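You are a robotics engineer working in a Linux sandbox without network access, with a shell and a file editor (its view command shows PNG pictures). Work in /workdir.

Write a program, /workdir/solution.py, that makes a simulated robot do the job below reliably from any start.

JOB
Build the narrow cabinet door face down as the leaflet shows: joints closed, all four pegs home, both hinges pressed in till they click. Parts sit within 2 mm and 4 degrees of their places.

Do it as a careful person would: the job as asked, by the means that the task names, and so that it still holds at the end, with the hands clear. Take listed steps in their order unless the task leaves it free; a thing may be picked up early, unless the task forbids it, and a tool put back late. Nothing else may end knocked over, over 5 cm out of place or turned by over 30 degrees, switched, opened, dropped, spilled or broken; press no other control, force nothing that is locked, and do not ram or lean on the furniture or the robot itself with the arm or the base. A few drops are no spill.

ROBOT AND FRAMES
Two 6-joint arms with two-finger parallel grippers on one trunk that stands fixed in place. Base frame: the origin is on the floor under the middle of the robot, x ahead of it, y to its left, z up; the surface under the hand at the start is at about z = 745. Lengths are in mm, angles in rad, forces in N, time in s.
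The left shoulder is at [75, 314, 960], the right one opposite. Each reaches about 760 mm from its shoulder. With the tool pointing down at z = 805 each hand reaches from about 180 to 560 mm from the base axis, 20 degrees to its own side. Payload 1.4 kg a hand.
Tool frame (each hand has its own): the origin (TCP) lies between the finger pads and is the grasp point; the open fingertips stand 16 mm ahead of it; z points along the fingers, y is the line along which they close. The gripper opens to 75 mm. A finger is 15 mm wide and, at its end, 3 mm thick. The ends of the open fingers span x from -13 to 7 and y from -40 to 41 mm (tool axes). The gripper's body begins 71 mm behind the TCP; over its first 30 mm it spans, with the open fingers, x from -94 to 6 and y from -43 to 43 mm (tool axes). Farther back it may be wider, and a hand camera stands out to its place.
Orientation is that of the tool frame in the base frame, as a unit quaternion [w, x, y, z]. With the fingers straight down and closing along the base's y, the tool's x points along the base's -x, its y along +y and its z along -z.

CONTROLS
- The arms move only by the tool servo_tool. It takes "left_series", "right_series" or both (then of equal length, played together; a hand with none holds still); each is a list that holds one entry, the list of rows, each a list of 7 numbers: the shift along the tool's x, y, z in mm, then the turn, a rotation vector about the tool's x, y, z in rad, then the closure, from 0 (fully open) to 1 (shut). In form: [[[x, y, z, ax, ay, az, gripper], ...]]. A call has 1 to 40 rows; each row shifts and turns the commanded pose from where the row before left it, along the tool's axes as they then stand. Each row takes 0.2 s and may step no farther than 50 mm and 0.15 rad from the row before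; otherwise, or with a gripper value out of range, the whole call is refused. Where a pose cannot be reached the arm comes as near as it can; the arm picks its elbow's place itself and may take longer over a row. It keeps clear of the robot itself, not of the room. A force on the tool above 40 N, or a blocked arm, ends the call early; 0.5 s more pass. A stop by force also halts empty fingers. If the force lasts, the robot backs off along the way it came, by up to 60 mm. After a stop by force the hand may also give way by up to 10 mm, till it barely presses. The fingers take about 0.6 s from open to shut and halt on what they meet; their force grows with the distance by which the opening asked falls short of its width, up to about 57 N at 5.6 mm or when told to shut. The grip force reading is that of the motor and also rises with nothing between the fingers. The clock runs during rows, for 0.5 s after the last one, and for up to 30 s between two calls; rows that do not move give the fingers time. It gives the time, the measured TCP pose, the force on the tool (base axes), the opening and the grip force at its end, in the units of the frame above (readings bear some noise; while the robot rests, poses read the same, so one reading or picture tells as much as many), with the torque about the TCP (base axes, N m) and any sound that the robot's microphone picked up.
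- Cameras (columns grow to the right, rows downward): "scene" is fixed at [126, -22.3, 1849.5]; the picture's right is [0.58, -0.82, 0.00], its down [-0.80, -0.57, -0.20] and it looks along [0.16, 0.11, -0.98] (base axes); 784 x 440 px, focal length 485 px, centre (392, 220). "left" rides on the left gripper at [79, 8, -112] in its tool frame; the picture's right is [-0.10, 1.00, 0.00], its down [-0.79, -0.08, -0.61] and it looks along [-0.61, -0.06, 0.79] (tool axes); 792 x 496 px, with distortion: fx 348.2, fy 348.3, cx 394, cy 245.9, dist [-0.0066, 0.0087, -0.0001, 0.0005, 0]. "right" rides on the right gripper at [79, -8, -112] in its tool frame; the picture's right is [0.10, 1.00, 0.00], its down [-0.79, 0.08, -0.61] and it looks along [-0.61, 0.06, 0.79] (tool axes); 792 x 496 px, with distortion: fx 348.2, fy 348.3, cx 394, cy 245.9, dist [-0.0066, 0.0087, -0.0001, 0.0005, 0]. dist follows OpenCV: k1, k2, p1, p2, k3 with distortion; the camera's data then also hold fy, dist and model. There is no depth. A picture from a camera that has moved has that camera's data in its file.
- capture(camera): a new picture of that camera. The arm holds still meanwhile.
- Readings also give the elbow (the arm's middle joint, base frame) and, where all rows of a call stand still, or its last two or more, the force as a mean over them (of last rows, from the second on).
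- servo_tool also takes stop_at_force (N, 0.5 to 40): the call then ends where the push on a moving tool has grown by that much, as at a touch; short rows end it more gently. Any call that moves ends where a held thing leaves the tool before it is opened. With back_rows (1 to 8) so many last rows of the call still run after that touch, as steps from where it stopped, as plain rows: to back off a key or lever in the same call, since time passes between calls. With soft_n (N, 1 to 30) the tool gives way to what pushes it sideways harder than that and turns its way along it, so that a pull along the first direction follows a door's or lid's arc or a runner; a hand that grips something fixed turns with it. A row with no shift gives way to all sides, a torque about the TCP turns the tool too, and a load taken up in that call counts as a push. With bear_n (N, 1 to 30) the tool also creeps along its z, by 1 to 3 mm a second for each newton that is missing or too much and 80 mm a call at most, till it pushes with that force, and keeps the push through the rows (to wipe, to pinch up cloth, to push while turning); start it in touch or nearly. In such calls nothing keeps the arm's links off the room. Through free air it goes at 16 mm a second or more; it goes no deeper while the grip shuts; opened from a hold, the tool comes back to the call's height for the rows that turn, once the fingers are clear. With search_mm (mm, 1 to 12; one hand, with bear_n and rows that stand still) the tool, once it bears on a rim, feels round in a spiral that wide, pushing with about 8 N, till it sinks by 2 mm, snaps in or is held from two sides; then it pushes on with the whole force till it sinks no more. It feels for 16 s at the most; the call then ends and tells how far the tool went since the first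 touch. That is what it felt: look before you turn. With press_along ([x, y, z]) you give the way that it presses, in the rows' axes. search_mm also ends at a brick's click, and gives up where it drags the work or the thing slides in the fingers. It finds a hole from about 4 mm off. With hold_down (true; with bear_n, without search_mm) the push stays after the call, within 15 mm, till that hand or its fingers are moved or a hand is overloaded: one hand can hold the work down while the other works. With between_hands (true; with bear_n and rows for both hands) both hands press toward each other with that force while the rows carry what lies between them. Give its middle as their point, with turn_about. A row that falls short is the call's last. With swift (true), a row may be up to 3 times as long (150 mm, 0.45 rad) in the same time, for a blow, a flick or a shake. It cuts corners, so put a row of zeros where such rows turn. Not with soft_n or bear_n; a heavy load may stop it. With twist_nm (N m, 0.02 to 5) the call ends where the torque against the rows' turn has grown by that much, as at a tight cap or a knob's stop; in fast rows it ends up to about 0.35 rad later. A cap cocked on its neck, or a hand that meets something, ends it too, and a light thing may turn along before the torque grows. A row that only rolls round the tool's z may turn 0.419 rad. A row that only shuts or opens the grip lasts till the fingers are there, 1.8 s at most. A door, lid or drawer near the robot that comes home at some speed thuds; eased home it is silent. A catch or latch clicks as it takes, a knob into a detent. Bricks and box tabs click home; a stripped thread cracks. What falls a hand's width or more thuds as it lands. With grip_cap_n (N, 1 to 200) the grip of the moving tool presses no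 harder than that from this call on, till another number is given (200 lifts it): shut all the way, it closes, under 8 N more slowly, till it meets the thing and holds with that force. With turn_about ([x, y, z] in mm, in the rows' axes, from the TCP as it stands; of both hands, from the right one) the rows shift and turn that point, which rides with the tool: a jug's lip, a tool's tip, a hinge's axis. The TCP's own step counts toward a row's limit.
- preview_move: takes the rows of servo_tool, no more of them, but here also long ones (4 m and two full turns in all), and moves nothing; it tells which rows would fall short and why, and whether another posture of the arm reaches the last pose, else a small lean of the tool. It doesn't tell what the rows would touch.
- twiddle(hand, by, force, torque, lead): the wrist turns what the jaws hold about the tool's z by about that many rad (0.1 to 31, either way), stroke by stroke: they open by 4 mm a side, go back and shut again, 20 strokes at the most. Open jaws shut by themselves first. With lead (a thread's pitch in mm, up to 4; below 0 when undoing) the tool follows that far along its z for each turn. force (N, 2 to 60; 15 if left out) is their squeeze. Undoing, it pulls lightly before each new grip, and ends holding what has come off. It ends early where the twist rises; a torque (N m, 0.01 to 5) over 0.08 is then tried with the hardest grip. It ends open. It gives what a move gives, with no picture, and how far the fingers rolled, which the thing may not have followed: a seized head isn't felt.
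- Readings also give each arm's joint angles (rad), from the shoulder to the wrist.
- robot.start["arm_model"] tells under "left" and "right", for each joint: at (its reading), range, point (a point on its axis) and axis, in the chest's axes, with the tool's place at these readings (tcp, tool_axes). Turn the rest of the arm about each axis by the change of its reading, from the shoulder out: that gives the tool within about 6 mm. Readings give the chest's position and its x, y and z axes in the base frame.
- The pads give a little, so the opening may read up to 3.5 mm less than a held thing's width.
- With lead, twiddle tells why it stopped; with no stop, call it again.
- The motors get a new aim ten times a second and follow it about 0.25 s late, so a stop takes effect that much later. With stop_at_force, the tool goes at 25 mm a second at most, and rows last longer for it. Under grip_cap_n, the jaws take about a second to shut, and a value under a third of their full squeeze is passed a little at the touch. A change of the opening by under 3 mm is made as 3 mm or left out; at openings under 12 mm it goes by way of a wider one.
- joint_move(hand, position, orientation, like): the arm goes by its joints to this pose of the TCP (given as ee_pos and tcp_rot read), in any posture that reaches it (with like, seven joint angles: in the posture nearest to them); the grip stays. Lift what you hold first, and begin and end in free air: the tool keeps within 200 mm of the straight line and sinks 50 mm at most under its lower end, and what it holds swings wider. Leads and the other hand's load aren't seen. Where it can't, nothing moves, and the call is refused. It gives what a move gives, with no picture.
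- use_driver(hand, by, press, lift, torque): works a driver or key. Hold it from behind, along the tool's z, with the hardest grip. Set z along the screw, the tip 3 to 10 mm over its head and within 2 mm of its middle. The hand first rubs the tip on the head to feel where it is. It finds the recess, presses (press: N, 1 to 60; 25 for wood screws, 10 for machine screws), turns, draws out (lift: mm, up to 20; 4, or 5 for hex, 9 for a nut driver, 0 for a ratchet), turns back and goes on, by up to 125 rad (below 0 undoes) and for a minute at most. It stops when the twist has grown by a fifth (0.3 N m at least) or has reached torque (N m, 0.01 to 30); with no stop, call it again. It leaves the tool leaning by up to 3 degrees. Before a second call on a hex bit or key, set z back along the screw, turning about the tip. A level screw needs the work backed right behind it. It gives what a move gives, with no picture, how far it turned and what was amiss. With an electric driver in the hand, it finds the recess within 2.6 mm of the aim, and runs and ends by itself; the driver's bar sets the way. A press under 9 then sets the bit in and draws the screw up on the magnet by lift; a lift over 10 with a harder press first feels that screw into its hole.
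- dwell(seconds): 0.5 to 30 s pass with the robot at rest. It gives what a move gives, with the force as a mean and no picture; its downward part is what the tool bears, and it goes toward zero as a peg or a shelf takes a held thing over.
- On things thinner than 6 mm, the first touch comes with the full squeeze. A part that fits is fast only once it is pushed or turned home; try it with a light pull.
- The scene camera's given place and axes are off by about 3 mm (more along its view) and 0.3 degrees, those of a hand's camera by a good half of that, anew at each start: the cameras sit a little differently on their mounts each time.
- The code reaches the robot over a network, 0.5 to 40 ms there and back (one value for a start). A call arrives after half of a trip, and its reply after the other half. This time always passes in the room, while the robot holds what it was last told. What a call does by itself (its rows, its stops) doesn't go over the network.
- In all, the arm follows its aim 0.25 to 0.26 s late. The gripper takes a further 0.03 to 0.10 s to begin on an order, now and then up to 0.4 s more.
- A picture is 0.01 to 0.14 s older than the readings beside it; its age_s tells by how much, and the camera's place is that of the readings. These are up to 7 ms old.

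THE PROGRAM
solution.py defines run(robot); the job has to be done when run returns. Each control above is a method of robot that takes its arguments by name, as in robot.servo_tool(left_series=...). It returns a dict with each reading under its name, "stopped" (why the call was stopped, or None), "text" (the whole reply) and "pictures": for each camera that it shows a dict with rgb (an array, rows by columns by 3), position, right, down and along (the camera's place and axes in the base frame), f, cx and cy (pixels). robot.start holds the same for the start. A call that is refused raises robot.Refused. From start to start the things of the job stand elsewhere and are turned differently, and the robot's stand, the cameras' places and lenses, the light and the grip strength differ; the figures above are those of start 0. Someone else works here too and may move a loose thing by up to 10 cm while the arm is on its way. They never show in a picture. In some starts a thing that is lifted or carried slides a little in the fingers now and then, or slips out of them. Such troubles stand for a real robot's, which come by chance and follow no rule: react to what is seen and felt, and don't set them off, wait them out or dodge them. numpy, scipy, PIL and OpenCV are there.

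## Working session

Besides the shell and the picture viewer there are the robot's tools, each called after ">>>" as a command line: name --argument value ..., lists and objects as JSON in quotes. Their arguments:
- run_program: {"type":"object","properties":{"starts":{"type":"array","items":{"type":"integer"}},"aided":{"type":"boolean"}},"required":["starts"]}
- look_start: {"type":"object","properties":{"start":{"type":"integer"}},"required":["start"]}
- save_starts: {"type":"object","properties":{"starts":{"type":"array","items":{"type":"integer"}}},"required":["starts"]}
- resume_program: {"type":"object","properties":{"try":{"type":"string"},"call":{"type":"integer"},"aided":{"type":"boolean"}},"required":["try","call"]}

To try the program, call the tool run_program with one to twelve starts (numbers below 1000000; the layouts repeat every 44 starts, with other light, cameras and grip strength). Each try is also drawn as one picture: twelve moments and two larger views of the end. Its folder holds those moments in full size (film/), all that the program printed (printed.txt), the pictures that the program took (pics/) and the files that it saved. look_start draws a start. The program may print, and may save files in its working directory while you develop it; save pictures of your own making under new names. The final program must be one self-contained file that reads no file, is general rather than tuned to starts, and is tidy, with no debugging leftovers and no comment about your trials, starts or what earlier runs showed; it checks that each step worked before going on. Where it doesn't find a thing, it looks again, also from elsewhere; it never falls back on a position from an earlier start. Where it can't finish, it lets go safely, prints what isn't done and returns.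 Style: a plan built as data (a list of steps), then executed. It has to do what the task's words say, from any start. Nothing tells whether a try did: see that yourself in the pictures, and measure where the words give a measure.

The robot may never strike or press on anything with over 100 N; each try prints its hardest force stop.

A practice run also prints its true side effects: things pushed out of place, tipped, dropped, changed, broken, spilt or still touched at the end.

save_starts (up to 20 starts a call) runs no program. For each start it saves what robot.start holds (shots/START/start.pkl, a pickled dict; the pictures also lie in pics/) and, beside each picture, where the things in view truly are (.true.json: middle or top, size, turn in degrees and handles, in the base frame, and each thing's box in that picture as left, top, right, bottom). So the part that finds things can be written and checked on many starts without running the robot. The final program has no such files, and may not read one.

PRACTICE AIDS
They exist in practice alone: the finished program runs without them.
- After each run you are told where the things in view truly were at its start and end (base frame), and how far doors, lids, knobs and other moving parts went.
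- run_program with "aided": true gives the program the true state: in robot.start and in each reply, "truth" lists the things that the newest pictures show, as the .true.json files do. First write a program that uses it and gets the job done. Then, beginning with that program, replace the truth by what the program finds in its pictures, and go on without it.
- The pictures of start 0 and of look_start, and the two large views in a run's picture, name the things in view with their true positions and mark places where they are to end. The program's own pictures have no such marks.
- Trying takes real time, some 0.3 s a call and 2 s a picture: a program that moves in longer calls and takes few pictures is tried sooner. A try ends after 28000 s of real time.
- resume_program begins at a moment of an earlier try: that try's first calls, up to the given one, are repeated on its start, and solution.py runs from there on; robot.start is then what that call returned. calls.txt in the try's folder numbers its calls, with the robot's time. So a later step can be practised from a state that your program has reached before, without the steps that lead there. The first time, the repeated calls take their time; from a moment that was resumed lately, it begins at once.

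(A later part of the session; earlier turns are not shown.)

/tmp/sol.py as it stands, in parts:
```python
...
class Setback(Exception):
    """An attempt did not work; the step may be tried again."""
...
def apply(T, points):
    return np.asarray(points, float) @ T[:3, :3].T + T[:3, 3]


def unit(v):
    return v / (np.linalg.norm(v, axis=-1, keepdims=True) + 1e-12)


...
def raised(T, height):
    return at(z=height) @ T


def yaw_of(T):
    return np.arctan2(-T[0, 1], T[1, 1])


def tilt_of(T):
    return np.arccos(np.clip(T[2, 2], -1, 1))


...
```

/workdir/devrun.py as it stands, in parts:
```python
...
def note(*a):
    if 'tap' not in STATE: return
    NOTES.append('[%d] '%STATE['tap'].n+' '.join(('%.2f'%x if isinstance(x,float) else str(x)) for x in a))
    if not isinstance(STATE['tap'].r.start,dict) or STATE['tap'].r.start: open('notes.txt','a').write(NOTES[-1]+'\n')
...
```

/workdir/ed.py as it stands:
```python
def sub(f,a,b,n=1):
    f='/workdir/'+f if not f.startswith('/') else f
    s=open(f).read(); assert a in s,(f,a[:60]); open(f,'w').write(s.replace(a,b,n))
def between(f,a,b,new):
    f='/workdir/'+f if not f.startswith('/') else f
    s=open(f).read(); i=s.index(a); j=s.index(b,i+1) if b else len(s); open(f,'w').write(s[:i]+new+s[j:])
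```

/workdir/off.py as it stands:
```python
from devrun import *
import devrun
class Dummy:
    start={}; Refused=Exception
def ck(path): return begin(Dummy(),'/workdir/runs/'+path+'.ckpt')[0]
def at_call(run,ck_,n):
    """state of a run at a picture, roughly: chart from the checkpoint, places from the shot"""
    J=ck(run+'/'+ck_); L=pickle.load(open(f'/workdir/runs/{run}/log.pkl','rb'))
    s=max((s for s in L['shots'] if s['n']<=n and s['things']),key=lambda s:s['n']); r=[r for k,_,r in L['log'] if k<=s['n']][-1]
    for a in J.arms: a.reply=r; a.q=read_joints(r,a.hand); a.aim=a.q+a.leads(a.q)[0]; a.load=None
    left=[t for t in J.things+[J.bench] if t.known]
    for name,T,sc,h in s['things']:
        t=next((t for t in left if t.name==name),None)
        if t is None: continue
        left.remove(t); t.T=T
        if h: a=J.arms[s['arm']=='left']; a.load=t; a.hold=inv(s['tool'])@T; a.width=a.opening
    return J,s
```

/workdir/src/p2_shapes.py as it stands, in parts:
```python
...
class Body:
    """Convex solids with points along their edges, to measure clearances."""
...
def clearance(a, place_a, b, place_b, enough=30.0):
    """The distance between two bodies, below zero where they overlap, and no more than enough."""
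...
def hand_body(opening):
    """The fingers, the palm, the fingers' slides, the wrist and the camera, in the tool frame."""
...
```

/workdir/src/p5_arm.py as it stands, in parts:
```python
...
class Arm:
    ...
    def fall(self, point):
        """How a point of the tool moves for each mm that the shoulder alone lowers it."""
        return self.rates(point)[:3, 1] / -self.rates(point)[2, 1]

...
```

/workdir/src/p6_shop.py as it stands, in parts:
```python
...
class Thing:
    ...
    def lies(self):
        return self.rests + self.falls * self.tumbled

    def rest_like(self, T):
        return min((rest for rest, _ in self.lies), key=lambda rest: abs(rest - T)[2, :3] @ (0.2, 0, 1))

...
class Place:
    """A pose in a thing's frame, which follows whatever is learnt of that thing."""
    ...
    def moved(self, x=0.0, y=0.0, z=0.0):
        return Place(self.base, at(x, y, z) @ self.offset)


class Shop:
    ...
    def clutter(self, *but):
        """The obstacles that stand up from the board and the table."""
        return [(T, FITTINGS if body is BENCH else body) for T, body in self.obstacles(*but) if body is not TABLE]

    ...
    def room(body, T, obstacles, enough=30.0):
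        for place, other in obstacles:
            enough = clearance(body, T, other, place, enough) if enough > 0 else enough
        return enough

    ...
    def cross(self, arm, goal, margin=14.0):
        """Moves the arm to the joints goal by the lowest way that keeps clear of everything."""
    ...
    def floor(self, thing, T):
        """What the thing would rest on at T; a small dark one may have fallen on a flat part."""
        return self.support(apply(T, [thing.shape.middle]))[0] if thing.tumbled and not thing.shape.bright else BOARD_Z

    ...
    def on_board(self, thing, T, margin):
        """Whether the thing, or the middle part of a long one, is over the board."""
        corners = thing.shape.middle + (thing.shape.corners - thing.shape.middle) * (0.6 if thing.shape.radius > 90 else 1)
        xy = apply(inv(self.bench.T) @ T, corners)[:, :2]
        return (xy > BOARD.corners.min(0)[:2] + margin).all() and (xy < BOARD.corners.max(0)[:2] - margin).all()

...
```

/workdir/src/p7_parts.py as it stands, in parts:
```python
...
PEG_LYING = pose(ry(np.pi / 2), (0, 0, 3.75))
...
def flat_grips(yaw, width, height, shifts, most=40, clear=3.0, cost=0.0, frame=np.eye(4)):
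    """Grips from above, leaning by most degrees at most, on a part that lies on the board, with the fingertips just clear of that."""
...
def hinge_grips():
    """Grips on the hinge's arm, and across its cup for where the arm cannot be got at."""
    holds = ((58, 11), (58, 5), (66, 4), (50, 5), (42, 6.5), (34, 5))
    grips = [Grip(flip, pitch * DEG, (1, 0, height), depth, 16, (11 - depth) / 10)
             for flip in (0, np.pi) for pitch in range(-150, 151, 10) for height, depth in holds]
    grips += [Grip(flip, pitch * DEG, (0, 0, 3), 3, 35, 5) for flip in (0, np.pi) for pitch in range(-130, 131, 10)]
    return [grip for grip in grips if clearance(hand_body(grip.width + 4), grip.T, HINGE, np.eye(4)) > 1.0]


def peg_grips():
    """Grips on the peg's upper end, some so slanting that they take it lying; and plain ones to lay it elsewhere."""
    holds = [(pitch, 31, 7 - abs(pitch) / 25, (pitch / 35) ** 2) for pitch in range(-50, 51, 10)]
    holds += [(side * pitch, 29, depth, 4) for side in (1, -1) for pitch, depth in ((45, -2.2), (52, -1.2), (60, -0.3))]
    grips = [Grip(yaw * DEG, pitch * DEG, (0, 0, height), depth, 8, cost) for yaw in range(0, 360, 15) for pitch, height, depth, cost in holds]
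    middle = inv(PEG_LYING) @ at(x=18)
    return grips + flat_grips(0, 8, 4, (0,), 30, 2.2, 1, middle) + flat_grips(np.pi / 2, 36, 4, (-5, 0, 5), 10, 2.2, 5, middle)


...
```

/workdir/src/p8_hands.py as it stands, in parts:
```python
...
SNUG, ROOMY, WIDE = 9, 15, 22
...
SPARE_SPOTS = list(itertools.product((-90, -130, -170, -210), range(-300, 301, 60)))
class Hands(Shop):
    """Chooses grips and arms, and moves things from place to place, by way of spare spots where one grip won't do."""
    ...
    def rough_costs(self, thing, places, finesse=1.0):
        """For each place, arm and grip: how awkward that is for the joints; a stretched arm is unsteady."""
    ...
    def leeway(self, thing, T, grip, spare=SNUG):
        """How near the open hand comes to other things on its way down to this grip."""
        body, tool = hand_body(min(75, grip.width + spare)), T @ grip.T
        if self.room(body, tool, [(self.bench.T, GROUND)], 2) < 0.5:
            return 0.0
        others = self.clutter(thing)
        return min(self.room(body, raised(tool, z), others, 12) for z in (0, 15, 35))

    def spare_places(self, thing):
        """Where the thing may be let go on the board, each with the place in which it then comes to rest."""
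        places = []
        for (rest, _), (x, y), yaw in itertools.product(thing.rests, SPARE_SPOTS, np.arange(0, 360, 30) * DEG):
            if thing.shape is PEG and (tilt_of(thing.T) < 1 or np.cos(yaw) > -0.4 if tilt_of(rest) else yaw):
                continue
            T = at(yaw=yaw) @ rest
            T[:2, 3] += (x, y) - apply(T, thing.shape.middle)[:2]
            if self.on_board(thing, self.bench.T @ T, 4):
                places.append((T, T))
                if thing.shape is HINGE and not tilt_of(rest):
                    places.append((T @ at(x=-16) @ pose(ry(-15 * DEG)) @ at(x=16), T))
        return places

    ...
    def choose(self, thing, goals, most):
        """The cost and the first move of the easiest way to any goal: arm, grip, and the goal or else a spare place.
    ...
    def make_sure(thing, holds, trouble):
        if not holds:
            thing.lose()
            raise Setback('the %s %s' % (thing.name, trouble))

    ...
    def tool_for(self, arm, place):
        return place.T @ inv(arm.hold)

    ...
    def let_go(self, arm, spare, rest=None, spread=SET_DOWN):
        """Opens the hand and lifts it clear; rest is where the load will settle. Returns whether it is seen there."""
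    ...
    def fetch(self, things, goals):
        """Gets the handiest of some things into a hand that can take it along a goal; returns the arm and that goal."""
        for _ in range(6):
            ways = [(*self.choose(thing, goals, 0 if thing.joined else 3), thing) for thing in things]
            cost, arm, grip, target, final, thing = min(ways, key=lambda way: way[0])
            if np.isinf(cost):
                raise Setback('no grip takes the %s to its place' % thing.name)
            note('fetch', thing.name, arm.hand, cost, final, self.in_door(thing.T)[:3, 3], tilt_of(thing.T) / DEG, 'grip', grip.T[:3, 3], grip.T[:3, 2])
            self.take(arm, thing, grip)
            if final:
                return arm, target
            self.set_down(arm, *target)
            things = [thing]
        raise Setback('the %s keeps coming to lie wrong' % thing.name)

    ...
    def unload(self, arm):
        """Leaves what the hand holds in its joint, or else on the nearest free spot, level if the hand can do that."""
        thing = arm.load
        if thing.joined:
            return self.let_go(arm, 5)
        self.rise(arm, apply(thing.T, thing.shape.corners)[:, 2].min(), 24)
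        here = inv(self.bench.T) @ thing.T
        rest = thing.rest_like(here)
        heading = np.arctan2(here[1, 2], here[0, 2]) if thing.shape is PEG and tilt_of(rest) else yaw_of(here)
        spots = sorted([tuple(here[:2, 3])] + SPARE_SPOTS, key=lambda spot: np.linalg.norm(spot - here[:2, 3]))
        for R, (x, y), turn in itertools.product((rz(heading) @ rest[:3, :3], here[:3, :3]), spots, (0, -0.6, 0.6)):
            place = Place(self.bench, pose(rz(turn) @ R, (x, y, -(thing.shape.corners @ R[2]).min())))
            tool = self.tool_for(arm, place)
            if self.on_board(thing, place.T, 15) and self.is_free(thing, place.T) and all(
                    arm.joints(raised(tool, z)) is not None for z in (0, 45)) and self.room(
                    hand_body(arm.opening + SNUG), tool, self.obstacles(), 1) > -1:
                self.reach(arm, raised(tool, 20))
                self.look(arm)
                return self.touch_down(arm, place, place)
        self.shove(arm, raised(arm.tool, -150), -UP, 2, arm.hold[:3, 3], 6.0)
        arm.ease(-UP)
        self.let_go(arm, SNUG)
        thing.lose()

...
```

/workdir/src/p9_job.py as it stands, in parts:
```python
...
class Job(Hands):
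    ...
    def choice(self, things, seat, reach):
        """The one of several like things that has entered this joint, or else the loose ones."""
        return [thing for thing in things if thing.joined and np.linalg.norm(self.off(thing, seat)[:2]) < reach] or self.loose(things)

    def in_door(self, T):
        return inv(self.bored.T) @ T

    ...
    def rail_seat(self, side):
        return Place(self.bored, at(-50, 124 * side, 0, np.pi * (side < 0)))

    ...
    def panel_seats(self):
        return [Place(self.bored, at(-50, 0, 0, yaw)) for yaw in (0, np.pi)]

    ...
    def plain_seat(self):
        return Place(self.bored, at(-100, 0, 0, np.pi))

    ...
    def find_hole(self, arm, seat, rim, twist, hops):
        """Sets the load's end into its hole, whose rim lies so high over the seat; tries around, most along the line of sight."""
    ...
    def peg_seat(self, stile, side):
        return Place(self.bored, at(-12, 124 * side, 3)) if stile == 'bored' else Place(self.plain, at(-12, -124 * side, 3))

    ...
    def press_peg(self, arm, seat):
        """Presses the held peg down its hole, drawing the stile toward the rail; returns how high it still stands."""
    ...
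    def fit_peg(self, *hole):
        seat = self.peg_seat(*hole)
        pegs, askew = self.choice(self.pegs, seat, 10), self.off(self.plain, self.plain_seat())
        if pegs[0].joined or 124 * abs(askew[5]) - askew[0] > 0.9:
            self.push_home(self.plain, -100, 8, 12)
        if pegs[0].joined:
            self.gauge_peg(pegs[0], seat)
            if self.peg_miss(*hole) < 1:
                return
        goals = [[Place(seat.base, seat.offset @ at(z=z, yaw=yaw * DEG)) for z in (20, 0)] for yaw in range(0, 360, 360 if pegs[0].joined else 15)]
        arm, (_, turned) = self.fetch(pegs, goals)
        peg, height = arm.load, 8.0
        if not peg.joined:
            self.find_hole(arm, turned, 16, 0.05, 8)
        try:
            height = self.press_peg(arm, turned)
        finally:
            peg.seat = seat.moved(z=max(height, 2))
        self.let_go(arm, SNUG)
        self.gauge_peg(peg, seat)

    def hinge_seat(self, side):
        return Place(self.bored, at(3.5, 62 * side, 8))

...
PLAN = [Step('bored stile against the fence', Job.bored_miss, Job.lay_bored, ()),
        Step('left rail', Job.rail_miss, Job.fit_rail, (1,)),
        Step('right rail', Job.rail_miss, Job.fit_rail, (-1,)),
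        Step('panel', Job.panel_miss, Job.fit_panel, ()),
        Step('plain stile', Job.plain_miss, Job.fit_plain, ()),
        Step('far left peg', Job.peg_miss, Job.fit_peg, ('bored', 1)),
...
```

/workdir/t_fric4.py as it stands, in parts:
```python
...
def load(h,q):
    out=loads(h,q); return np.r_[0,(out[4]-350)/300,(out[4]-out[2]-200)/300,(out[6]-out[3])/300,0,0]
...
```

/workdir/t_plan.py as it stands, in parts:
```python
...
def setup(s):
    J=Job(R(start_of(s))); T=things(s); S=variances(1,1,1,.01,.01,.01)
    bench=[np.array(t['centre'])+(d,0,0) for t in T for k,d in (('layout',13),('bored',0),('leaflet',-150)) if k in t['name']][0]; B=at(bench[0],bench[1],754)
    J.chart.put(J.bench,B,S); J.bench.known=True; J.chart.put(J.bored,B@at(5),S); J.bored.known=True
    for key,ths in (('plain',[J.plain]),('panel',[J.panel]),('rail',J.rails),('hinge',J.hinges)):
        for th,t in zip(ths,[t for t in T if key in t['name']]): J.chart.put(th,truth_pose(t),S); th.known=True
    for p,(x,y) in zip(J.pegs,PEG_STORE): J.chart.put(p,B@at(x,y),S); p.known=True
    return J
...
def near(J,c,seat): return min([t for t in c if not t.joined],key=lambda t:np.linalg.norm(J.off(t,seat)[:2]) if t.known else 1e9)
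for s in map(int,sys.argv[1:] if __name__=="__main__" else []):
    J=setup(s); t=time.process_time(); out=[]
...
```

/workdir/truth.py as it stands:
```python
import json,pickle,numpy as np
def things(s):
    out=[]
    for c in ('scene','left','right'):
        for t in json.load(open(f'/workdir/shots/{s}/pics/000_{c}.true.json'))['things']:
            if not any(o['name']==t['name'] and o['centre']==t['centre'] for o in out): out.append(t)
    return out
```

```bash
cd /workdir; cat > t_drop.py <<'EOF'
"""random places after a drop: is there a grip?"""
import sys,time
from t_plan import *
rng=np.random.default_rng(int(sys.argv[2])); kind=sys.argv[1]; N=int(sys.argv[3])
def stage(s,kind):
    J=setup(s); order=['rail','panel','plain','peg','hinge']; k=order.index(kind)
    def fix(t,T): t.T=T; t.joined=t.known=True
    if k>0:
        for r,side in zip(J.rails,(1,-1)): fix(r,J.rail_seat(side).T)
    if k>1: fix(J.panel,J.bored.T@at(-50))
    if k>2: fix(J.plain,J.bored.T@at(-100,0,0,np.pi))
    if k>3:
        for p,st in zip(J.pegs,PLAN[5:9]): fix(p,J.peg_seat(*st.args).T)
    if kind=='rail':
        side=rng.choice((1,-1)); seat=J.rail_seat(side); return J,near(J,J.rails,seat),[[seat.moved(-32,-2*side),seat]]
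    if kind=='panel': return J,J.panel,[[seat.moved(-60), seat.moved(-22)] for seat in J.panel_seats()]
    if kind=='plain': return J,J.plain,[[J.plain_seat().moved(x) for x in (-32,-22)]]
    if kind=='peg':
        seat=J.peg_seat(*PLAN[rng.integers(5,9)].args); return J,J.pegs[rng.integers(4)],[[Place(seat.base,seat.offset@at(z=z,yaw=yaw*DEG)) for z in (20,0)] for yaw in range(0,360,15)]
    seat=J.hinge_seat(rng.choice((1,-1))); return J,J.hinges[rng.integers(2)],[[seat.moved(z=15),seat]]
def sample(J,th,goals):
    a,b=th.T.copy(),goals[0][0].T; th.tumbled=True
    for _ in range(300):
        t=rng.random(); xy=a[:2,3]*(1-t)+b[:2,3]*t+rng.normal(0,10 if th.shape.bright else 30,2)
        if th.shape.bright: T=at(*xy,0,yaw_of(a)+t*gap(a,b)[5]+rng.normal(0,.15))
        else: T=at(*xy,0,rng.random()*6.28)@th.lies[rng.integers(th.shape is PEG,len(th.lies))][0]
        T=raised(T,J.floor(th,T))
        if J.room(th.shape,raised(T,0.3),J.clutter(th),1)>-0.1 and J.on_board(th,T,0):
            if th.shape is PEG and T[2,3]<BOARD_Z+5 and rng.random()<.6:
                d=unit(np.cross(T[:3,2],UP))*rng.choice((1,-1))
                for _ in range(60):
                    if J.room(PEG,at(*d)@T,J.clutter(th),1)<0: break
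                    T=at(*d)@T
            return T
if __name__=='__main__':
  bad=0;t0=time.time()
  for i in range(N):
    s=int(rng.integers(44)); J,th,goals=stage(s,kind)
    if not th.known: continue
    T=sample(J,th,goals)
    if T is None: continue
    th.T=T; c,a,g,tg,fin=J.choose(th,goals,3)
    if a is None or c>30:
        bad+=a is None; D=J.in_door(T); print(s,J.bench.T[:2,3],'at',apply(D,th.shape.middle).round(),'tilt %d yaw %d'%(tilt_of(T)/DEG,(np.arctan2(D[1,2],D[0,2]) if th.shape is PEG else yaw_of(D))/DEG),'room %.1f'%J.room(th.shape,T,J.clutter(th),20),'cost %.0f'%c,flush=True)
  print(kind,bad,'of',N,'%.0fs'%(time.time()-t0))
EOF
(timeout 550 python3 t_drop.py peg 1 60 > /tmp/a.txt 2>&1; timeout 200 python3 t_drop.py rail 1 60 >> /tmp/a.txt 2>&1) & (timeout 300 python3 t_drop.py hinge 1 60; timeout 100 python3 t_drop.py panel 1 40; timeout 100 python3 t_drop.py plain 1 40) > /tmp/b.txt 2>&1; wait; cat /tmp/a.txt /tmp/b.txt
```

```text
41 [450.  -4.] at [-112.   66.   23.] tilt 90 yaw -165 room 0.0 cost inf
7 [500. -54.] at [-51. 167.   4.] tilt 90 yaw 122 room 0.3 cost inf
16 [557. 108.] at [-42. 135.  23.] tilt 90 yaw -111 room 0.0 cost inf
21 [550.  -4.] at [-36. -63.  16.] tilt 90 yaw 83 room 0.0 cost 34
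12 [451.  96.] at [-22. 181.   4.] tilt 90 yaw -110 room 12.8 cost inf
13 [500.  -4.] at [ 21. 175.   4.] tilt 90 yaw -87 room 0.8 cost inf
26 [556.   3.] at [-53. 163.   4.] tilt 90 yaw -34 room 0.7 cost inf
17 [607.  12.] at [-11. 211.   4.] tilt 90 yaw 27 room 1.8 cost inf
38 [560. -42.] at [ -2. 183.   4.] tilt 90 yaw 93 room 14.7 cost inf
4 [501.  96.] at [-16. 157.   4.] tilt 90 yaw 7 room 1.0 cost inf
20 [559.   7.] at [  7. 177.   4.] tilt 90 yaw -88 room 9.1 cost inf
28 [501. 146.] at [ 11. 159.   4.] tilt 90 yaw 20 room 0.4 cost inf
2 [561. 115.] at [-22. 217.   4.] tilt 90 yaw -172 room 0.0 cost inf
7 [500. -54.] at [-72. 157.   4.] tilt 90 yaw 13 room 0.1 cost inf
25 [601.  96.] at [  7. 145.  23.] tilt 90 yaw 57 room 0.0 cost inf
42 [556. 107.] at [-27. 199.   4.] tilt 90 yaw 171 room 17.7 cost inf
25 [601.  96.] at [-48. 140.  23.] tilt 90 yaw 167 room 0.0 cost inf
11 [455.  61.] at [-71. 163.   4.] tilt 90 yaw 141 room 0.3 cost inf
35 [550.  -4.] at [-35. 150.  23.] tilt 90 yaw -134 room 0.0 cost inf
peg 18 of 60 84s
rail 0 of 60 29s
20 [559.   7.] at [18. 24. 33.] tilt 99 yaw 9 room 0.2 cost inf
11 [455.  61.] at [-104.  200.   14.] tilt 99 yaw -62 room 10.8 cost inf
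39 [500.  -4.] at [-84. 149.  33.] tilt 99 yaw 9 room 0.2 cost inf
12 [451.  96.] at [-94.  61.  33.] tilt 99 yaw 8 room 0.2 cost inf
27 [500. -54.] at [-138.  198.   14.] tilt 99 yaw -12 room 4.1 cost inf
21 [550.  -4.] at [-29. 104.  33.] tilt 99 yaw -60 room 0.2 cost inf
38 [560. -42.] at [-233.  267.   14.] tilt 99 yaw -159 room 20.0 cost inf
30 [451. 146.] at [-128.  223.   14.] tilt 99 yaw 148 room 17.0 cost inf
31 [501.  46.] at [ 4. 55. 33.] tilt 99 yaw 33 room 0.2 cost inf
41 [450.  -4.] at [ 2. 78. 33.] tilt 99 yaw -54 room 0.2 cost inf
41 [450.  -4.] at [-160.  241.   14.] tilt 99 yaw -47 room 20.0 cost inf
42 [556. 107.] at [-39. 103.  33.] tilt 99 yaw -49 room 0.2 cost inf
hinge 12 of 60 199s
panel 0 of 40 28s
plain 0 of 40 30s
```

```bash
cd /workdir; cat > /tmp/d.py <<'EOF'
import sys; sys.argv=['x','peg','1','1']; sys.path.insert(0,'/workdir')
from t_drop import *
for s,c,yaw in ((12,(-22,181,4),-110),(38,(-2,183,4),93),(42,(-27,199,4),171),(35,(-35,150,23),-134),(41,(-112,66,23),-165),(7,(-72,157,4),13)):
    J,th,goals=stage(s,'peg'); T=at(yaw=yaw*DEG)@PEG_LYING; T[:3,3]+=np.array(c)-apply(T,PEG.middle); T[2,3]=c[2]-0.25; th.T=J.bored.T@T; th.tumbled=True
    st=J.rough_costs(th,[th.T])[0]; n=len(th.grips); ok=[k for k in np.flatnonzero(np.isfinite(st))]
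    lw={k:J.leeway(th,th.T,th.grips[k%n]) for k in ok}
    print(s,len(ok),'good',[(k//n,k%n,round(v,1)) for k,v in lw.items() if v>=1][:12],'best',max(lw.values()), 'n',n)
    t=time.time(); print('  ',J.choose(th,goals,3)[0],time.time()-t)
EOF
python3 /tmp/d.py
```

```text
12 32 good [(np.int64(1), np.int64(409), 12), (np.int64(1), np.int64(410), np.float64(8.1)), (np.int64(1), np.int64(411), np.float64(5.0)), (np.int64(1), np.int64(412), np.float64(1.4)), (np.int64(1), np.int64(415), np.float64(6.6)), (np.int64(1), np.int64(416), np.float64(10.3)), (np.int64(1), np.int64(417), 12), (np.int64(1), np.int64(418), 12), (np.int64(1), np.int64(419), np.float64(11.1)), (np.int64(1), np.int64(420), np.float64(1.5)), (np.int64(1), np.int64(422), np.float64(2.0))] best 12 n 440
   19.40366904632674 1.3714392185211182
38 12 good [(np.int64(1), np.int64(215), np.float64(4.0)), (np.int64(1), np.int64(216), np.float64(5.5)), (np.int64(1), np.int64(217), np.float64(10.8)), (np.int64(1), np.int64(411), 12), (np.int64(1), np.int64(412), np.float64(4.5)), (np.int64(1), np.int64(413), np.float64(4.0)), (np.int64(1), np.int64(414), np.float64(1.9)), (np.int64(1), np.int64(415), 12), (np.int64(1), np.int64(416), 12)] best 12 n 440
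   13.671132968196773 0.6724705696105957
42 31 good [(np.int64(1), np.int64(215), np.float64(3.3)), (np.int64(1), np.int64(216), np.float64(3.8)), (np.int64(1), np.int64(217), np.float64(5.9)), (np.int64(1), np.int64(415), np.float64(6.8)), (np.int64(1), np.int64(416), np.float64(7.2)), (np.int64(1), np.int64(417), np.float64(8.2)), (np.int64(1), np.int64(418), np.float64(8.5)), (np.int64(1), np.int64(422), np.float64(5.8)), (np.int64(1), np.int64(423), np.float64(10.0)), (np.int64(1), np.int64(424), 12), (np.int64(1), np.int64(425), np.float64(7.5)), (np.int64(1), np.int64(426), np.float64(11.4))] best 12 n 440
   inf 1.958982229232788
35 84 good [(np.int64(0), np.int64(215), np.float64(1.6)), (np.int64(0), np.int64(216), np.float64(1.4)), (np.int64(1), np.int64(215), np.float64(1.6)), (np.int64(1), np.int64(216), np.float64(1.4)), (np.int64(1), np.int64(217), np.float64(1.4)), (np.int64(1), np.int64(411), np.float64(1.5)), (np.int64(1), np.int64(412), np.float64(1.5)), (np.int64(1), np.int64(413), np.float64(1.5)), (np.int64(1), np.int64(414), np.float64(1.6)), (np.int64(1), np.int64(415), np.float64(2.8)), (np.int64(1), np.int64(416), np.float64(2.5)), (np.int64(1), np.int64(417), np.float64(2.8))] best 2.889365427108501 n 440
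   16.85769632797391 1.0097672939300537
41 107 good [(np.int64(0), np.int64(416), np.float64(2.9)), (np.int64(0), np.int64(417), np.float64(2.9)), (np.int64(0), np.int64(418), np.float64(1.5)), (np.int64(0), np.int64(431), np.float64(2.9)), (np.int64(0), np.int64(432), np.float64(2.9)), (np.int64(0), np.int64(433), np.float64(2.9)), (np.int64(0), np.int64(434), np.float64(1.5)), (np.int64(0), np.int64(435), np.float64(1.5)), (np.int64(0), np.int64(436), np.float64(1.5)), (np.int64(1), np.int64(413), np.float64(1.5)), (np.int64(1), np.int64(414), np.float64(1.6)), (np.int64(1), np.int64(416), np.float64(2.9))] best 2.889365427108501 n 440
   inf 1.7140538692474365
7 16 good [] best -2.2860485459847837 n 440
   inf 0.905799150466919
```

```bash
cd /workdir; cat > /tmp/d.py <<'EOF'
import sys; sys.argv=['x','peg','1','1']; sys.path.insert(0,'/workdir')
from t_drop import *
import p8_hands
cnt=[0]; lw=Hands.leeway
def L(self,*a,**k): cnt[0]+=1; return lw(self,*a,**k)
Hands.leeway=L
for s,c,yaw in ((12,(-22,181,4),-110),(38,(-2,183,4),93),(42,(-27,199,4),171),(35,(-35,150,23),-134),(41,(-112,66,23),-165),(7,(-72,157,4),13)):
    J,th,goals=stage(s,'peg'); T=at(yaw=yaw*DEG)@PEG_LYING; T[:3,3]+=np.array(c)-apply(T,PEG.middle); T[2,3]=c[2]-0.25; th.T=J.bored.T@T; th.tumbled=True
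    out=[]
    for st in PLAN[5:9]:
        seat=J.peg_seat(*st.args); goals=[[Place(seat.base,seat.offset@at(z=z,yaw=yaw*DEG)) for z in (20,0)] for yaw in range(0,360,15)]
        cnt[0]=0; c_,a,g,tg,fin=J.choose(th,goals,3); out.append('%.0f(%d %s)'%(c_,cnt[0],fin))
    print(s,J.bench.T[:2,3],out)
EOF
python3 /tmp/d.py
```

```text
12 [451.  96.] ['inf(412 False)', '19(346 False)', '18(382 False)', '18(261 False)']
38 [560. -42.] ['inf(700 False)', '20(108 False)', '20(118 False)', '14(10 True)']
42 [556. 107.] ['inf(770 False)', '19(105 False)', '14(11 True)', '14(17 True)']
35 [550.  -4.] ['inf(926 False)', '18(110 True)', '17(110 True)', '17(114 True)']
41 [450.  -4.] ['inf(443 False)', '21(244 False)', '21(254 False)', '21(289 False)']
7 [500. -54.] ['inf(63 False)', 'inf(55 False)', 'inf(56 False)', 'inf(51 False)']
```

```bash
cd /workdir; cat > /tmp/d.py <<'EOF'
import sys; sys.argv=['x','peg','1','1']; sys.path.insert(0,'/workdir')
from t_drop import *
for s in (12,42):
  J,th,goals=stage(s,'peg'); th.T=J.bored.T@at(-180,100)@PEG_LYING; n=len(th.grips)
  for st in PLAN[5:9]:
    seat=J.peg_seat(*st.args); out=[]
    for k in (215,216,217):
      for yaw in range(0,360,15):
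        P=[seat.base.T@seat.offset@at(z=z,yaw=yaw*DEG) for z in (20,0)]
        c=J.rough_costs(th,P,2).max(0)
        for a in (0,1):
            if np.isfinite(c[a*n+k]):
                tool=P[1]@th.grips[k].T
                rooms=[(round(float(J.room(hand_body(17),tool,[o],12)),1),i) for i,o in enumerate(J.clutter(th))]
                out.append('%d/%d%s %s'%(k,yaw,'rl'[a],min(rooms)))
    print(s,st.name,out)
print(th.grips[215].T.round(2)); print([ (i,[k for k,v in SHARED.items() if v is b]) for i,(T,b) in enumerate(J.clutter(th))])
EOF
python3 /tmp/d.py
```

```text
12 far left peg ['215/45l (-6.3, 5)', '215/60l (-6.3, 5)', '215/75l (-6.3, 4)', '215/255l (0.7, 0)', '215/270l (-1.3, 11)', '215/285l (-10.2, 11)']
12 far right peg ['215/30l (2.0, 5)', '215/90r (8.8, 4)', '215/105r (6.6, 1)', '215/120r (-14.8, 1)', '215/240l (-26.6, 1)', '215/255l (-6.3, 4)', '215/315r (-6.3, 5)', '215/330r (-6.3, 5)']
12 near right peg ['215/45l (-6.3, 4)', '215/60l (-6.3, 4)', '215/75l (-6.3, 5)', '215/135r (8.9, 5)', '215/150r (8.9, 5)', '215/165r (2.5, 3)', '215/195l (2.5, 3)', '215/210l (8.9, 5)', '215/285r (8.6, 8)', '215/300r (8.8, 5)', '215/315r (8.9, 5)']
12 near left peg ['215/60l (-6.8, 11)', '215/75l (-10.3, 11)', '215/90l (-8.0, 10)', '215/105l (-14.8, 10)', '215/120l (-16.9, 10)', '215/180r (-1.9, 3)', '215/210l (8.9, 5)', '215/225l (8.9, 5)', '215/240l (-6.3, 5)', '215/255l (-6.3, 5)', '215/270l (-6.3, 5)', '215/300r (-6.3, 4)']
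42 far left peg ['215/60l (-6.3, 5)', '215/75l (-6.3, 4)', '215/270l (-10.8, 13)', '215/285l (-10.2, 11)']
42 far right peg ['215/30l (2.0, 5)', '215/90r (8.8, 4)', '215/330r (-6.3, 5)']
42 near right peg ['215/75l (-6.3, 5)', '215/135r (8.9, 5)', '215/150r (8.9, 5)', '215/210l (8.9, 5)', '215/270r (8.8, 5)', '215/285r (8.6, 8)']
42 near left peg ['215/90l (-4.1, 9)', '215/105l (-2.7, 9)', '215/225l (8.9, 5)', '215/240l (-6.3, 5)', '215/255l (-6.3, 5)']
[[  0.71  -0.     0.71 -13.41]
 [ -0.    -1.    -0.     0.  ]
 [  0.71   0.    -0.71  40.77]
 [  0.     0.     0.     1.  ]]
[(0, ['FITTINGS']), (1, ['LEAFLET']), (2, ['BESIDE_BOARD']), (3, ['ROBOT']), (4, ['BORED_STILE']), (5, ['PLAIN_STILE']), (6, ['PANEL']), (7, ['RAIL']), (8, ['RAIL']), (9, ['HINGE']), (10, ['HINGE']), (11, ['PEG']), (12, ['PEG']), (13, ['PEG'])]
```

```bash
cd /workdir; python3 - <<'EOF'
from ed import sub,between
sub('src/p7_parts.py',"""    return grips + flat_grips(0, 8, 4, (0,), 30, 2.2, 1, middle) + flat_grips(np.pi / 2, 36, 4, (-5, 0, 5), 10, 2.2, 5, middle)
""","""    grips += flat_grips(0, 8, 4, (0, -12, 12), 30, 2.2, 1, middle)
    return grips + [grip for yaw in (78, 90, 102) for grip in flat_grips(yaw * DEG, 36, 4, (-5, 0, 5), 10, 2.2, 5 + (yaw != 90), middle)]
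""")
sub('src/p8_hands.py',"""in itertools.product(thing.rests, SPARE_SPOTS, np.arange(0, 360, 30) * DEG):""","""in itertools.product(rests, SPARE_SPOTS, np.arange(0, 360, 30) * DEG):""")
sub('src/p8_hands.py',"""        places = []
        for (rest, _), (x, y), yaw""","""        places, rests = [], thing.rests + [fall for fall in thing.falls if fall[0] is thing.rest_like(thing.T)]
        for (rest, _), (x, y), yaw""")
sub('src/p8_hands.py',"""            if np.isinf(cost):
                raise Setback('no grip takes the %s to its place' % thing.name)
""","""            thing.known = thing.joined or np.isfinite(cost)
            self.make_sure(thing, np.isfinite(cost), 'lies where no grip takes it to its place')
""")
between('src/p9_job.py',"        goals = [[Place(seat.base, seat.offset @ at(z=z, yaw","        self.let_go(arm, SNUG)\n        self.gauge_peg","""        low = 9 * all(tilt_of(peg.T) > 1 for peg in pegs)
        goals = [[Place(seat.base, seat.offset @ at(z=z, yaw=yaw * DEG)) for z in (20, low)] for yaw in range(0, 360, 360 if pegs[0].joined else 15)]
        arm, (over, _) = self.fetch(pegs, goals)
        peg, turned, height = arm.load, over.moved(z=-20), 8.0
        if not peg.joined:
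            self.find_hole(arm, turned, 16, 0.05, 8)
        try:
            if not low or self.room(hand_body(arm.opening), self.tool_for(arm, turned), self.clutter(), 1) > 0:
                height = self.press_peg(arm, turned)
        finally:
            peg.seat = seat.moved(z=max(height, 2))
""")
sub('t_drop.py',"""seat=J.peg_seat(*PLAN[rng.integers(5,9)].args); return J,J.pegs[rng.integers(4)],[[Place(seat.base,seat.offset@at(z=z,yaw=yaw*DEG)) for z in (20,0)]""","""
        for p,st in zip(J.pegs[:3],PLAN[5:8]): fix(p,J.peg_seat(*st.args).T)
        J.pegs[3].T=J.bench.T@at(*PEG_STORE[rng.integers(4)]); J.aim=J.peg_seat(*PLAN[rng.integers(5,9)].args).T
        seat=J.peg_seat(*PLAN[8].args); return J,J.pegs[3],[[Place(seat.base,seat.offset@at(z=z,yaw=yaw*DEG)) for z in (20,9)]""")
sub('t_drop.py',"a,b=th.T.copy(),goals[0][0].T;","a,b=th.T.copy(),getattr(J,'aim',goals[0][0].T);")
EOF
(timeout 550 python3 t_drop.py peg 1 150 > /tmp/a.txt 2>&1) & (timeout 550 python3 t_drop.py hinge 1 70) > /tmp/b.txt 2>&1; wait; cat /tmp/a.txt /tmp/b.txt
```

```text
42 [556. 107.] at [-72. 293.   4.] tilt 90 yaw 33 room 0.3 cost inf
10 [600.  -4.] at [ -6. 160.   4.] tilt 90 yaw -159 room 0.5 cost inf
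17 [607.  12.] at [-75. 238.   4.] tilt 90 yaw 74 room 0.0 cost inf
peg 3 of 150 221s
hinge 0 of 70 303s
```

```bash
cd /workdir; (timeout 570 python3 t_plan.py $(seq 0 21) > /tmp/a.txt 2>&1) & (timeout 570 python3 t_plan.py $(seq 22 43)) > /tmp/b.txt 2>&1; wait; cat /tmp/a.txt /tmp/b.txt | cut -c1-150
```

```text
0 [501.  46.] rl10 r10 r19 ll0 | l10 l29 l19 l0 | l19 llr40 41s
1 [451.  96.] rl10 rr10 r19 l19 | l0 l19 l10 l0 | l10 lrl29 55s
2 [561. 115.] l19 r29 rl10 ll0 | l19 l40 l19 l19 | ll29 lr59 29s
3 [551.  46.] rl19 r19 r29 ll10 | l19 l40 l29 l10 | lrl29 llr40 35s
4 [501.  96.] rl10 rr19 r29 l10 | l10 l29 l19 l0 | l19 lrl29 36s
5 [451.  46.] l29 rr10 r10 lr10 | l0 l29 l19 l0 | l10 ll29 40s
6 [501. 146.] l10 rl19 rl10 l0 | l10 l19 l10 l0 | ll19 lrl29 44s
7 [500. -54.] rl19 r0 r10 lr0 | l19 lr10 lr0 l10 | l29 llr29 48s
8 [551.  96.] l10 r19 rl10 l0 | l19 l40 l19 l19 | ll29 lrl40 34s
9 [461. 111.] l10 l40 r29 l19 | l0 l19 l0 l0 | ll10 lll19 48s
10 [600.  -4.] rl29 r19 r29 lr29 | l29 lr29 l40 l29 | l40 lr50 24s
11 [455.  61.] rl10 l40 r19 lr10 | l0 l29 l19 l0 | ll19 llr29 52s
12 [451.  96.] rl10 rr10 r19 l19 | l0 l19 l10 l0 | l10 ll29 42s
22 [501.  96.] l10 r19 r29 l10 | l10 l29 l19 l0 | ll19 lrl29 45s
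23 [451.  96.] ll10 rr10 r19 l0 | l0 l19 l10 l0 | ll10 FAIL([-302.  174.] t96 y177) 41s
24 [501.  96.] l10 rr19 r29 l10 | l10 l29 l19 l0 | l19 lr40 34s
25 [601.  96.] l19 r29 rl29 l10 | l29 l59 l29 l29 | ll40 lr59 25s
26 [556.   3.] rl19 r19 r29 ll19 | l19 lr19 l40 l19 | l40 llr40 32s
27 [500. -54.] rl19 rr10 r10 lr0 | l19 lr10 lr0 l10 | l29 lr29 44s
28 [501. 146.] ll10 r19 rl10 l0 | l10 l19 l10 l0 | ll19 ll19 41s
29 [560.  99.] l19 rr29 rl10 l0 | l19 l40 l29 l10 | l29 ll40 27s
30 [451. 146.] ll10 rl10 r29 l0 | l0 l0 l10 l0 | l10 ll19 42s
31 [501.  46.] rl10 r10 r19 ll0 | l10 l29 l19 l0 | l19 lr40 35s
32 [501.  96.] rl10 r10 r29 l19 | l10 l29 l19 l0 | l19 lr40 33s
33 [551.  46.] rl19 rr19 r29 ll10 | l19 l40 l29 l10 | l29 lr40 25s
34 [559. 151.] rl19 r29 rl10 l0 | l19 l29 l19 l19 | l29 l29 21s
35 [550.  -4.] l19 r19 r19 lr19 | l19 lr19 l40 l19 | l40 lr40 29s
36 [500.  -4.] rl10 rr10 r10 lr10 | l0 lr0 l29 l10 | l19 llr29 47s
```

```bash
cd /workdir; ps aux | grep t_plan | grep -v grep | wc -l; tail -3 /tmp/a.txt /tmp/b.txt | cut -c1-150; head -c 300 solution.py; grep -n "low = 9" src/p9_job.py; grep -n "def fallen" src/p8_hands.py
```

```text
0
import sys; sys.path.insert(0,'/workdir')
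from devrun import *
import cfg
def run(robot):
    J,tap=begin(robot,cfg.CKPT)
    try:
        if cfg.CKPT: J.survey=None; del J.survey; type(J).survey=lambda s: None; J.tries.clear()
        if hasattr(cfg,'setup'): cfg.setup(J)
        left=J.execute([s 345:        low = 9 * all(tilt_of(peg.T) > 1 for peg in pegs)
287:    def fallen(self, thing):tail: option used in invalid context -- 3
```

```bash
cd /workdir; (timeout 500 python3 t_plan.py $(seq 13 21) > /tmp/a.txt 2>&1) & (timeout 500 python3 t_plan.py $(seq 37 43)) > /tmp/b.txt 2>&1; wait; cat /tmp/a.txt /tmp/b.txt | cut -c1-150; python3 - <<'EOF'
from truth import things
for t in things(23):
    if 'hinge' in t['name'] or 'bored' in t['name']: print(t['name'],t['centre'],t['yaw'],t['tilt'])
EOF
```

```text
13 [500.  -4.] l19 r0 r10 lr10 | l0 lr0 l29 l10 | ll29 lr29 45s
14 [501.  46.] rl10 r10 r19 ll0 | l10 l29 l19 l0 | ll29 lrl40 45s
15 [551.  96.] l19 r19 rl10 l10 | l19 l40 l19 l19 | l29 l29 25s
16 [557. 108.] l19 rr29 rl10 l29 | l19 l40 l19 l19 | ll29 lrl40 34s
17 [607.  12.] l40 r19 rl40 ll29 | l29 lr29 l40 l29 | l50 lr50 26s
18 [558.  -1.] rl19 r19 r29 lr19 | l19 l59 l40 l10 | rl40 lr40 31s
19 [550.  -4.] l29 r19 r19 lr19 | l19 lr19 l40 l19 | lr59 llr40 39s
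20 [559.   7.] l19 r19 r29 ll10 | l19 lr19 l40 l19 | rl40 lr40 31s
21 [550.  -4.] rl19 rr19 r19 lr19 | l19 lr19 l40 l19 | rl40 rlr40 37s
37 [460. -47.] l29 rr10 r10 lr0 | l0 lr0 l29 l0 | lr29 lrr19 57s
38 [560. -42.] r40 r19 r19 l29 | l29 lr19 lr10 l19 | rl50 llr40 39s
39 [500.  -4.] l19 rr10 r10 lr10 | l0 lr0 l29 l10 | ll29 llr29 51s
40 [550.  -4.] rl19 r19 r19 l19 | l19 lr19 l40 l19 | ll40 llr40 37s
41 [450.  -4.] rl10 rr10 r10 lr0 | l0 lr0 l19 l0 | lrl19 lrr19 60s
42 [556. 107.] rl19 r29 rl10 l0 | l19 l40 l19 l19 | ll29 lrl40 33s
43 [451.  96.] rl10 ? r19 l19 | l0 l19 l10 l0 | l10 lr29 36s
bored stile [451.0, 96.0, 763.0] -90.0 0
press-in hinge [190.0, 268.0, 760.0] 87.0 96
press-in hinge [332.0, 381.0, 766.0] 86.0 105
```

```bash
cd /workdir; grep -h -e 'fetch hinge' -e 'took hinge' runs/038_start23/notes.txt runs/037_start23/notes.txt | cut -c1-160; cat > /tmp/d.py <<'EOF'
import sys; sys.path.insert(0,'/workdir')
from t_plan import *
J=setup(23); th=min(J.hinges,key=lambda h:h.T[0,3]); print(th.T.round(2), apply(th.T,HINGE.corners).min(0),apply(th.T,HINGE.corners).max(0))
st=J.rough_costs(th,[th.T])[0]; n=len(th.grips)
OLD=Body([SHELF],15); DR=Body(ROBOT.solids[1:],15); NEW=Body(ROBOT.solids[:1],15)
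for k in np.flatnonzero(np.isfinite(st)):
    g=th.grips[k%n]; tool=th.T@g.T; b=hand_body(g.width+9)
    r=[min(clearance(b,raised(tool,z),o,np.eye(4)) for z in (0,15,35)) for o in (OLD,NEW,DR)]
    if r[0]>-2: print(k//n,k%n,tool[:3,3].round(),tool[:3,2].round(2),tool[:3,0].round(2),np.round(r,1),'ground %.1f'%J.room(b,tool,[(J.bench.T,GROUND)],9),'cost %.1f'%st[k])
EOF
python3 /tmp/d.py
```

```text
[90] fetch hinge left 6.55 False [-295.17  174.89   18.31] 102.21 grip [10.42 -0.   43.89] [-0.94  0.   -0.34]
[98] took hinge left True 17.30 [ 2.11  0.5  -1.49  0.29 -0.49 -0.04]
[111] fetch hinge left 6.76 False [-224.15  139.52   21.11] 104.87 grip [10.42 -0.   43.89] [-0.94  0.   -0.34]
[121] took hinge left True 17.30 [  1.63  -0.11  10.75 168.21 -45.54 -40.06]
[126] fetch hinge left 7.80 False [-224.35  139.66   21.32] 104.34 grip [11.61 -0.   60.8 ] [-0.94  0.   -0.34]
[134] took hinge left True 17.30 [ 0.77  0.14 -0.1  -0.55  0.02  0.12]
[144] fetch hinge left 1.01 True [-130.83  -59.5    -0.04] 0.01 grip [-2.66  0.   62.64] [ 0.17  0.   -0.98]
[153] took hinge left True 17.30 [-0.01  0.57 -0.39 -0.07  0.1   0.17]
[179] fetch hinge left 11.37 False [-152.31  288.31   22.92] 103.56 grip [10.1  -0.   38.92] [-0.98  0.    0.17]
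[187] took hinge left True 17.30 [ 1.03  0.78  0.46 -0.16  0.01  0.68]
[198] fetch hinge left 6.88 False [-186.62  215.16   21.  ] 104.90 grip [11.94 -0.   50.91] [-0.98  0.   -0.17]
[206] took hinge left True 17.30 [ 1.27 -0.65 -0.59 -0.17 -0.36  0.23]
[216] fetch hinge right 1.16 True [ -88.78 -118.2    -0.06] 0.00 grip [-4.03  0.   61.11] [ 0.5   0.   -0.87]
[226] took hinge right True 17.30 [ 0.44 -0.34  0.49 -0.12 -0.2   0.46]
[[  0.1   -0.05   0.99 154.28]
 [ -0.01  -1.    -0.05 269.87]
 [  0.99   0.    -0.1  764.06]
 [  0.     0.     0.     1.  ]] [152.21 237.24 744.55] [227.01 301.3  781.14]
1 171 [210. 267. 770.] [ 0.07 -0.   -1.  ] [-1.    0.05 -0.07] [ -0.2  -6.2 -22.2] ground -0.1 cost 2.7
1 172 [218. 267. 770.] [ 0.07 -0.   -1.  ] [-1.    0.05 -0.07] [ -0.1  -6.1 -14.3] ground 0.0 cost 2.4
1 173 [202. 267. 771.] [ 0.07 -0.   -1.  ] [-1.    0.05 -0.07] [  0.6  -5.4 -29.9] ground 0.7 cost 3.0
1 174 [194. 268. 770.] [ 0.07 -0.   -1.  ] [-1.    0.05 -0.07] [ -0.   -6.  -37.9] ground 0.1 cost 3.3
1 176 [210. 267. 764.] [-0.1   0.01 -0.99] [-0.99  0.05  0.1 ] [ 5.  -1.  -3.4] ground -3.9 cost 0.9
1 177 [212. 267. 770.] [-0.1   0.01 -0.99] [-0.99  0.05  0.1 ] [10.6  4.6 -1.1] ground -1.0 cost 1.5
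1 178 [220. 266. 770.] [-0.1   0.01 -0.99] [-0.99  0.05  0.1 ] [11.3  5.3  6.3] ground -0.9 cost 1.4
1 179 [204. 267. 771.] [-0.1   0.01 -0.99] [-0.99  0.05  0.1 ] [10.7  4.7 -8.8] ground -0.1 cost 1.6
1 180 [196. 268. 770.] [-0.1   0.01 -0.99] [-0.99  0.05  0.1 ] [  9.5   3.3 -17.1] ground -0.7 cost 1.7
1 181 [188. 268. 772.] [-0.1   0.01 -0.99] [-0.99  0.05  0.1 ] [  4.   -1.  -24.2] ground 1.5 cost 2.0
1 182 [211. 267. 765.] [-0.28  0.01 -0.96] [-0.96  0.05  0.28] [12.5  6.5 14.1] ground -4.2 cost 0.4
1 183 [214. 267. 770.] [-0.28  0.01 -0.96] [-0.96  0.05  0.28] [17.5 11.5 15.9] ground -1.6 cost 1.0
1 184 [223. 266. 770.] [-0.28  0.01 -0.96] [-0.96  0.05  0.28] [19.3 13.3 22.6] ground -1.6 cost 1.0
1 185 [206. 267. 771.] [-0.28  0.01 -0.96] [-0.96  0.05  0.28] [16.6 10.6 10.6] ground -0.8 cost 1.1
1 186 [197. 268. 770.] [-0.28  0.01 -0.96] [-0.96  0.05  0.28] [8.8 5.7 2.7] ground -1.2 cost 1.0
1 187 [190. 268. 772.] [-0.28  0.01 -0.96] [-0.96  0.05  0.28] [ 3.6 -1.4 -3.7] ground 0.9 cost 1.2
1 188 [212. 267. 765.] [-0.44  0.02 -0.9 ] [-0.9   0.05  0.44] [20. 15. 30.] ground -3.7 cost 0.2
1 189 [216. 267. 769.] [-0.44  0.02 -0.9 ] [-0.9   0.05  0.44] [21.8 17.3 30. ] ground -2.1 cost 0.8
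1 190 [225. 266. 769.] [-0.44  0.02 -0.9 ] [-0.9   0.05  0.44] [28.1 22.1 30. ] ground -2.2 cost 0.9
1 191 [208. 267. 770.] [-0.44  0.02 -0.9 ] [-0.9   0.05  0.44] [15.9 13.2 26.5] ground -1.3 cost 0.8
1 192 [199. 268. 770.] [-0.44  0.02 -0.9 ] [-0.9   0.05  0.44] [10.3  5.3 20.7] ground -1.5 cost 0.7
1 193 [192. 268. 772.] [-0.44  0.02 -0.9 ] [-0.9   0.05  0.44] [ 3.4 -1.6 14.3] ground 0.4 cost 0.9
1 194 [213. 267. 765.] [-0.59  0.03 -0.81] [-0.81  0.04  0.59] [17.9 14.5 30. ] ground -4.3 cost 0.2
1 195 [218. 267. 768.] [-0.59  0.03 -0.81] [-0.81  0.04  0.59] [23.8 20.4 30. ] ground -2.4 cost 0.8
1 196 [226. 266. 768.] [-0.59  0.03 -0.81] [-0.81  0.04  0.59] [28.9 25.6 30. ] ground -2.6 cost 0.9
1 197 [210. 267. 769.] [-0.59  0.03 -0.81] [-0.81  0.04  0.59] [19.  14.4 30. ] ground -1.5 cost 0.8
1 198 [200. 267. 769.] [-0.59  0.03 -0.81] [-0.81  0.04  0.59] [10.3  5.3 30. ] ground -1.6 cost 0.6
1 199 [194. 268. 771.] [-0.59  0.03 -0.81] [-0.81  0.04  0.59] [ 3.5 -1.5 30. ] ground 0.1 cost 0.8
```

```bash
cd /workdir; python3 - <<'EOF'
from ed import sub,between
sub('src/p7_parts.py',"(42, 6.5), (34, 5))","(42, 6.5), (34, 5), (47, 1.5))")
sub('src/p7_parts.py',"16, (11 - depth) / 10)","16, (11 - depth) / 10 + (depth < 4))")
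EOF
cat > cfg.py <<'EOF'
CKPT=None; STEPS=range(12)
import numpy as np, devrun
def setup(J):
    """practice only: lets go of things in mid carry, to exercise the recovery"""
    tap=J.robot; tap.limit=2200
    rng=np.random.default_rng(int(abs(tap.start['right_ee_pos'][0]*1000+tap.start['left_ee_pos'][1]*10))+SEED); done={}
    cross=type(J).cross; armed=[None]
    def cross_(self,arm,*a,**k):
        t=arm.load
        armed[0]=arm if t and not t.joined and done.get(t,0)<2 and sum(done.values())<7 and rng.random()<P[t.name] else None
        try: return cross(self,arm,*a,**k)
        finally: armed[0]=None
    type(J).cross=cross_
    real=tap.r
    class R:
        start=real.start; Refused=real.Refused
        def __getattr__(s,n): return getattr(real,n)
        def servo_tool(s,**k):
            arm=armed[0]; key=arm and arm.hand+'_series'
            if not arm or key not in k or len(k[key][0])<7: return real.servo_tool(**k)
            armed[0]=None; done[arm.load]=done.get(arm.load,0)+1
            rows=k[key][0]; i=int(rng.integers(1,len(rows)-3)); c=max(0,1-(arm.opening+8)/75)
            note('DROP',arm.load.name,i,len(rows))
            real.servo_tool(**{key:[rows[:i]+[r[:6]+[c] for r in rows[i:i+3]]+[[0.]*6+[c]]*2]})
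            r=dict(real.servo_tool(**{key:[[[0.]*6+[1.]]*4]})); r['stopped']='injected: the held thing left the tool'; return r
    tap.r=R()
SEED=1
P={'rail':.3,'panel':.35,'plain stile':.35,'bored stile':.3,'hinge':.35,'peg':.2}
EOF
python3 t_plan.py 23; rm -rf old/src_042; cp -r src old/src_042; cp stub.py solution.py
```

```text
23 [451.  96.] ll10 rr10 r19 l0 | l0 l19 l10 l0 | ll10 lr29 44s
```

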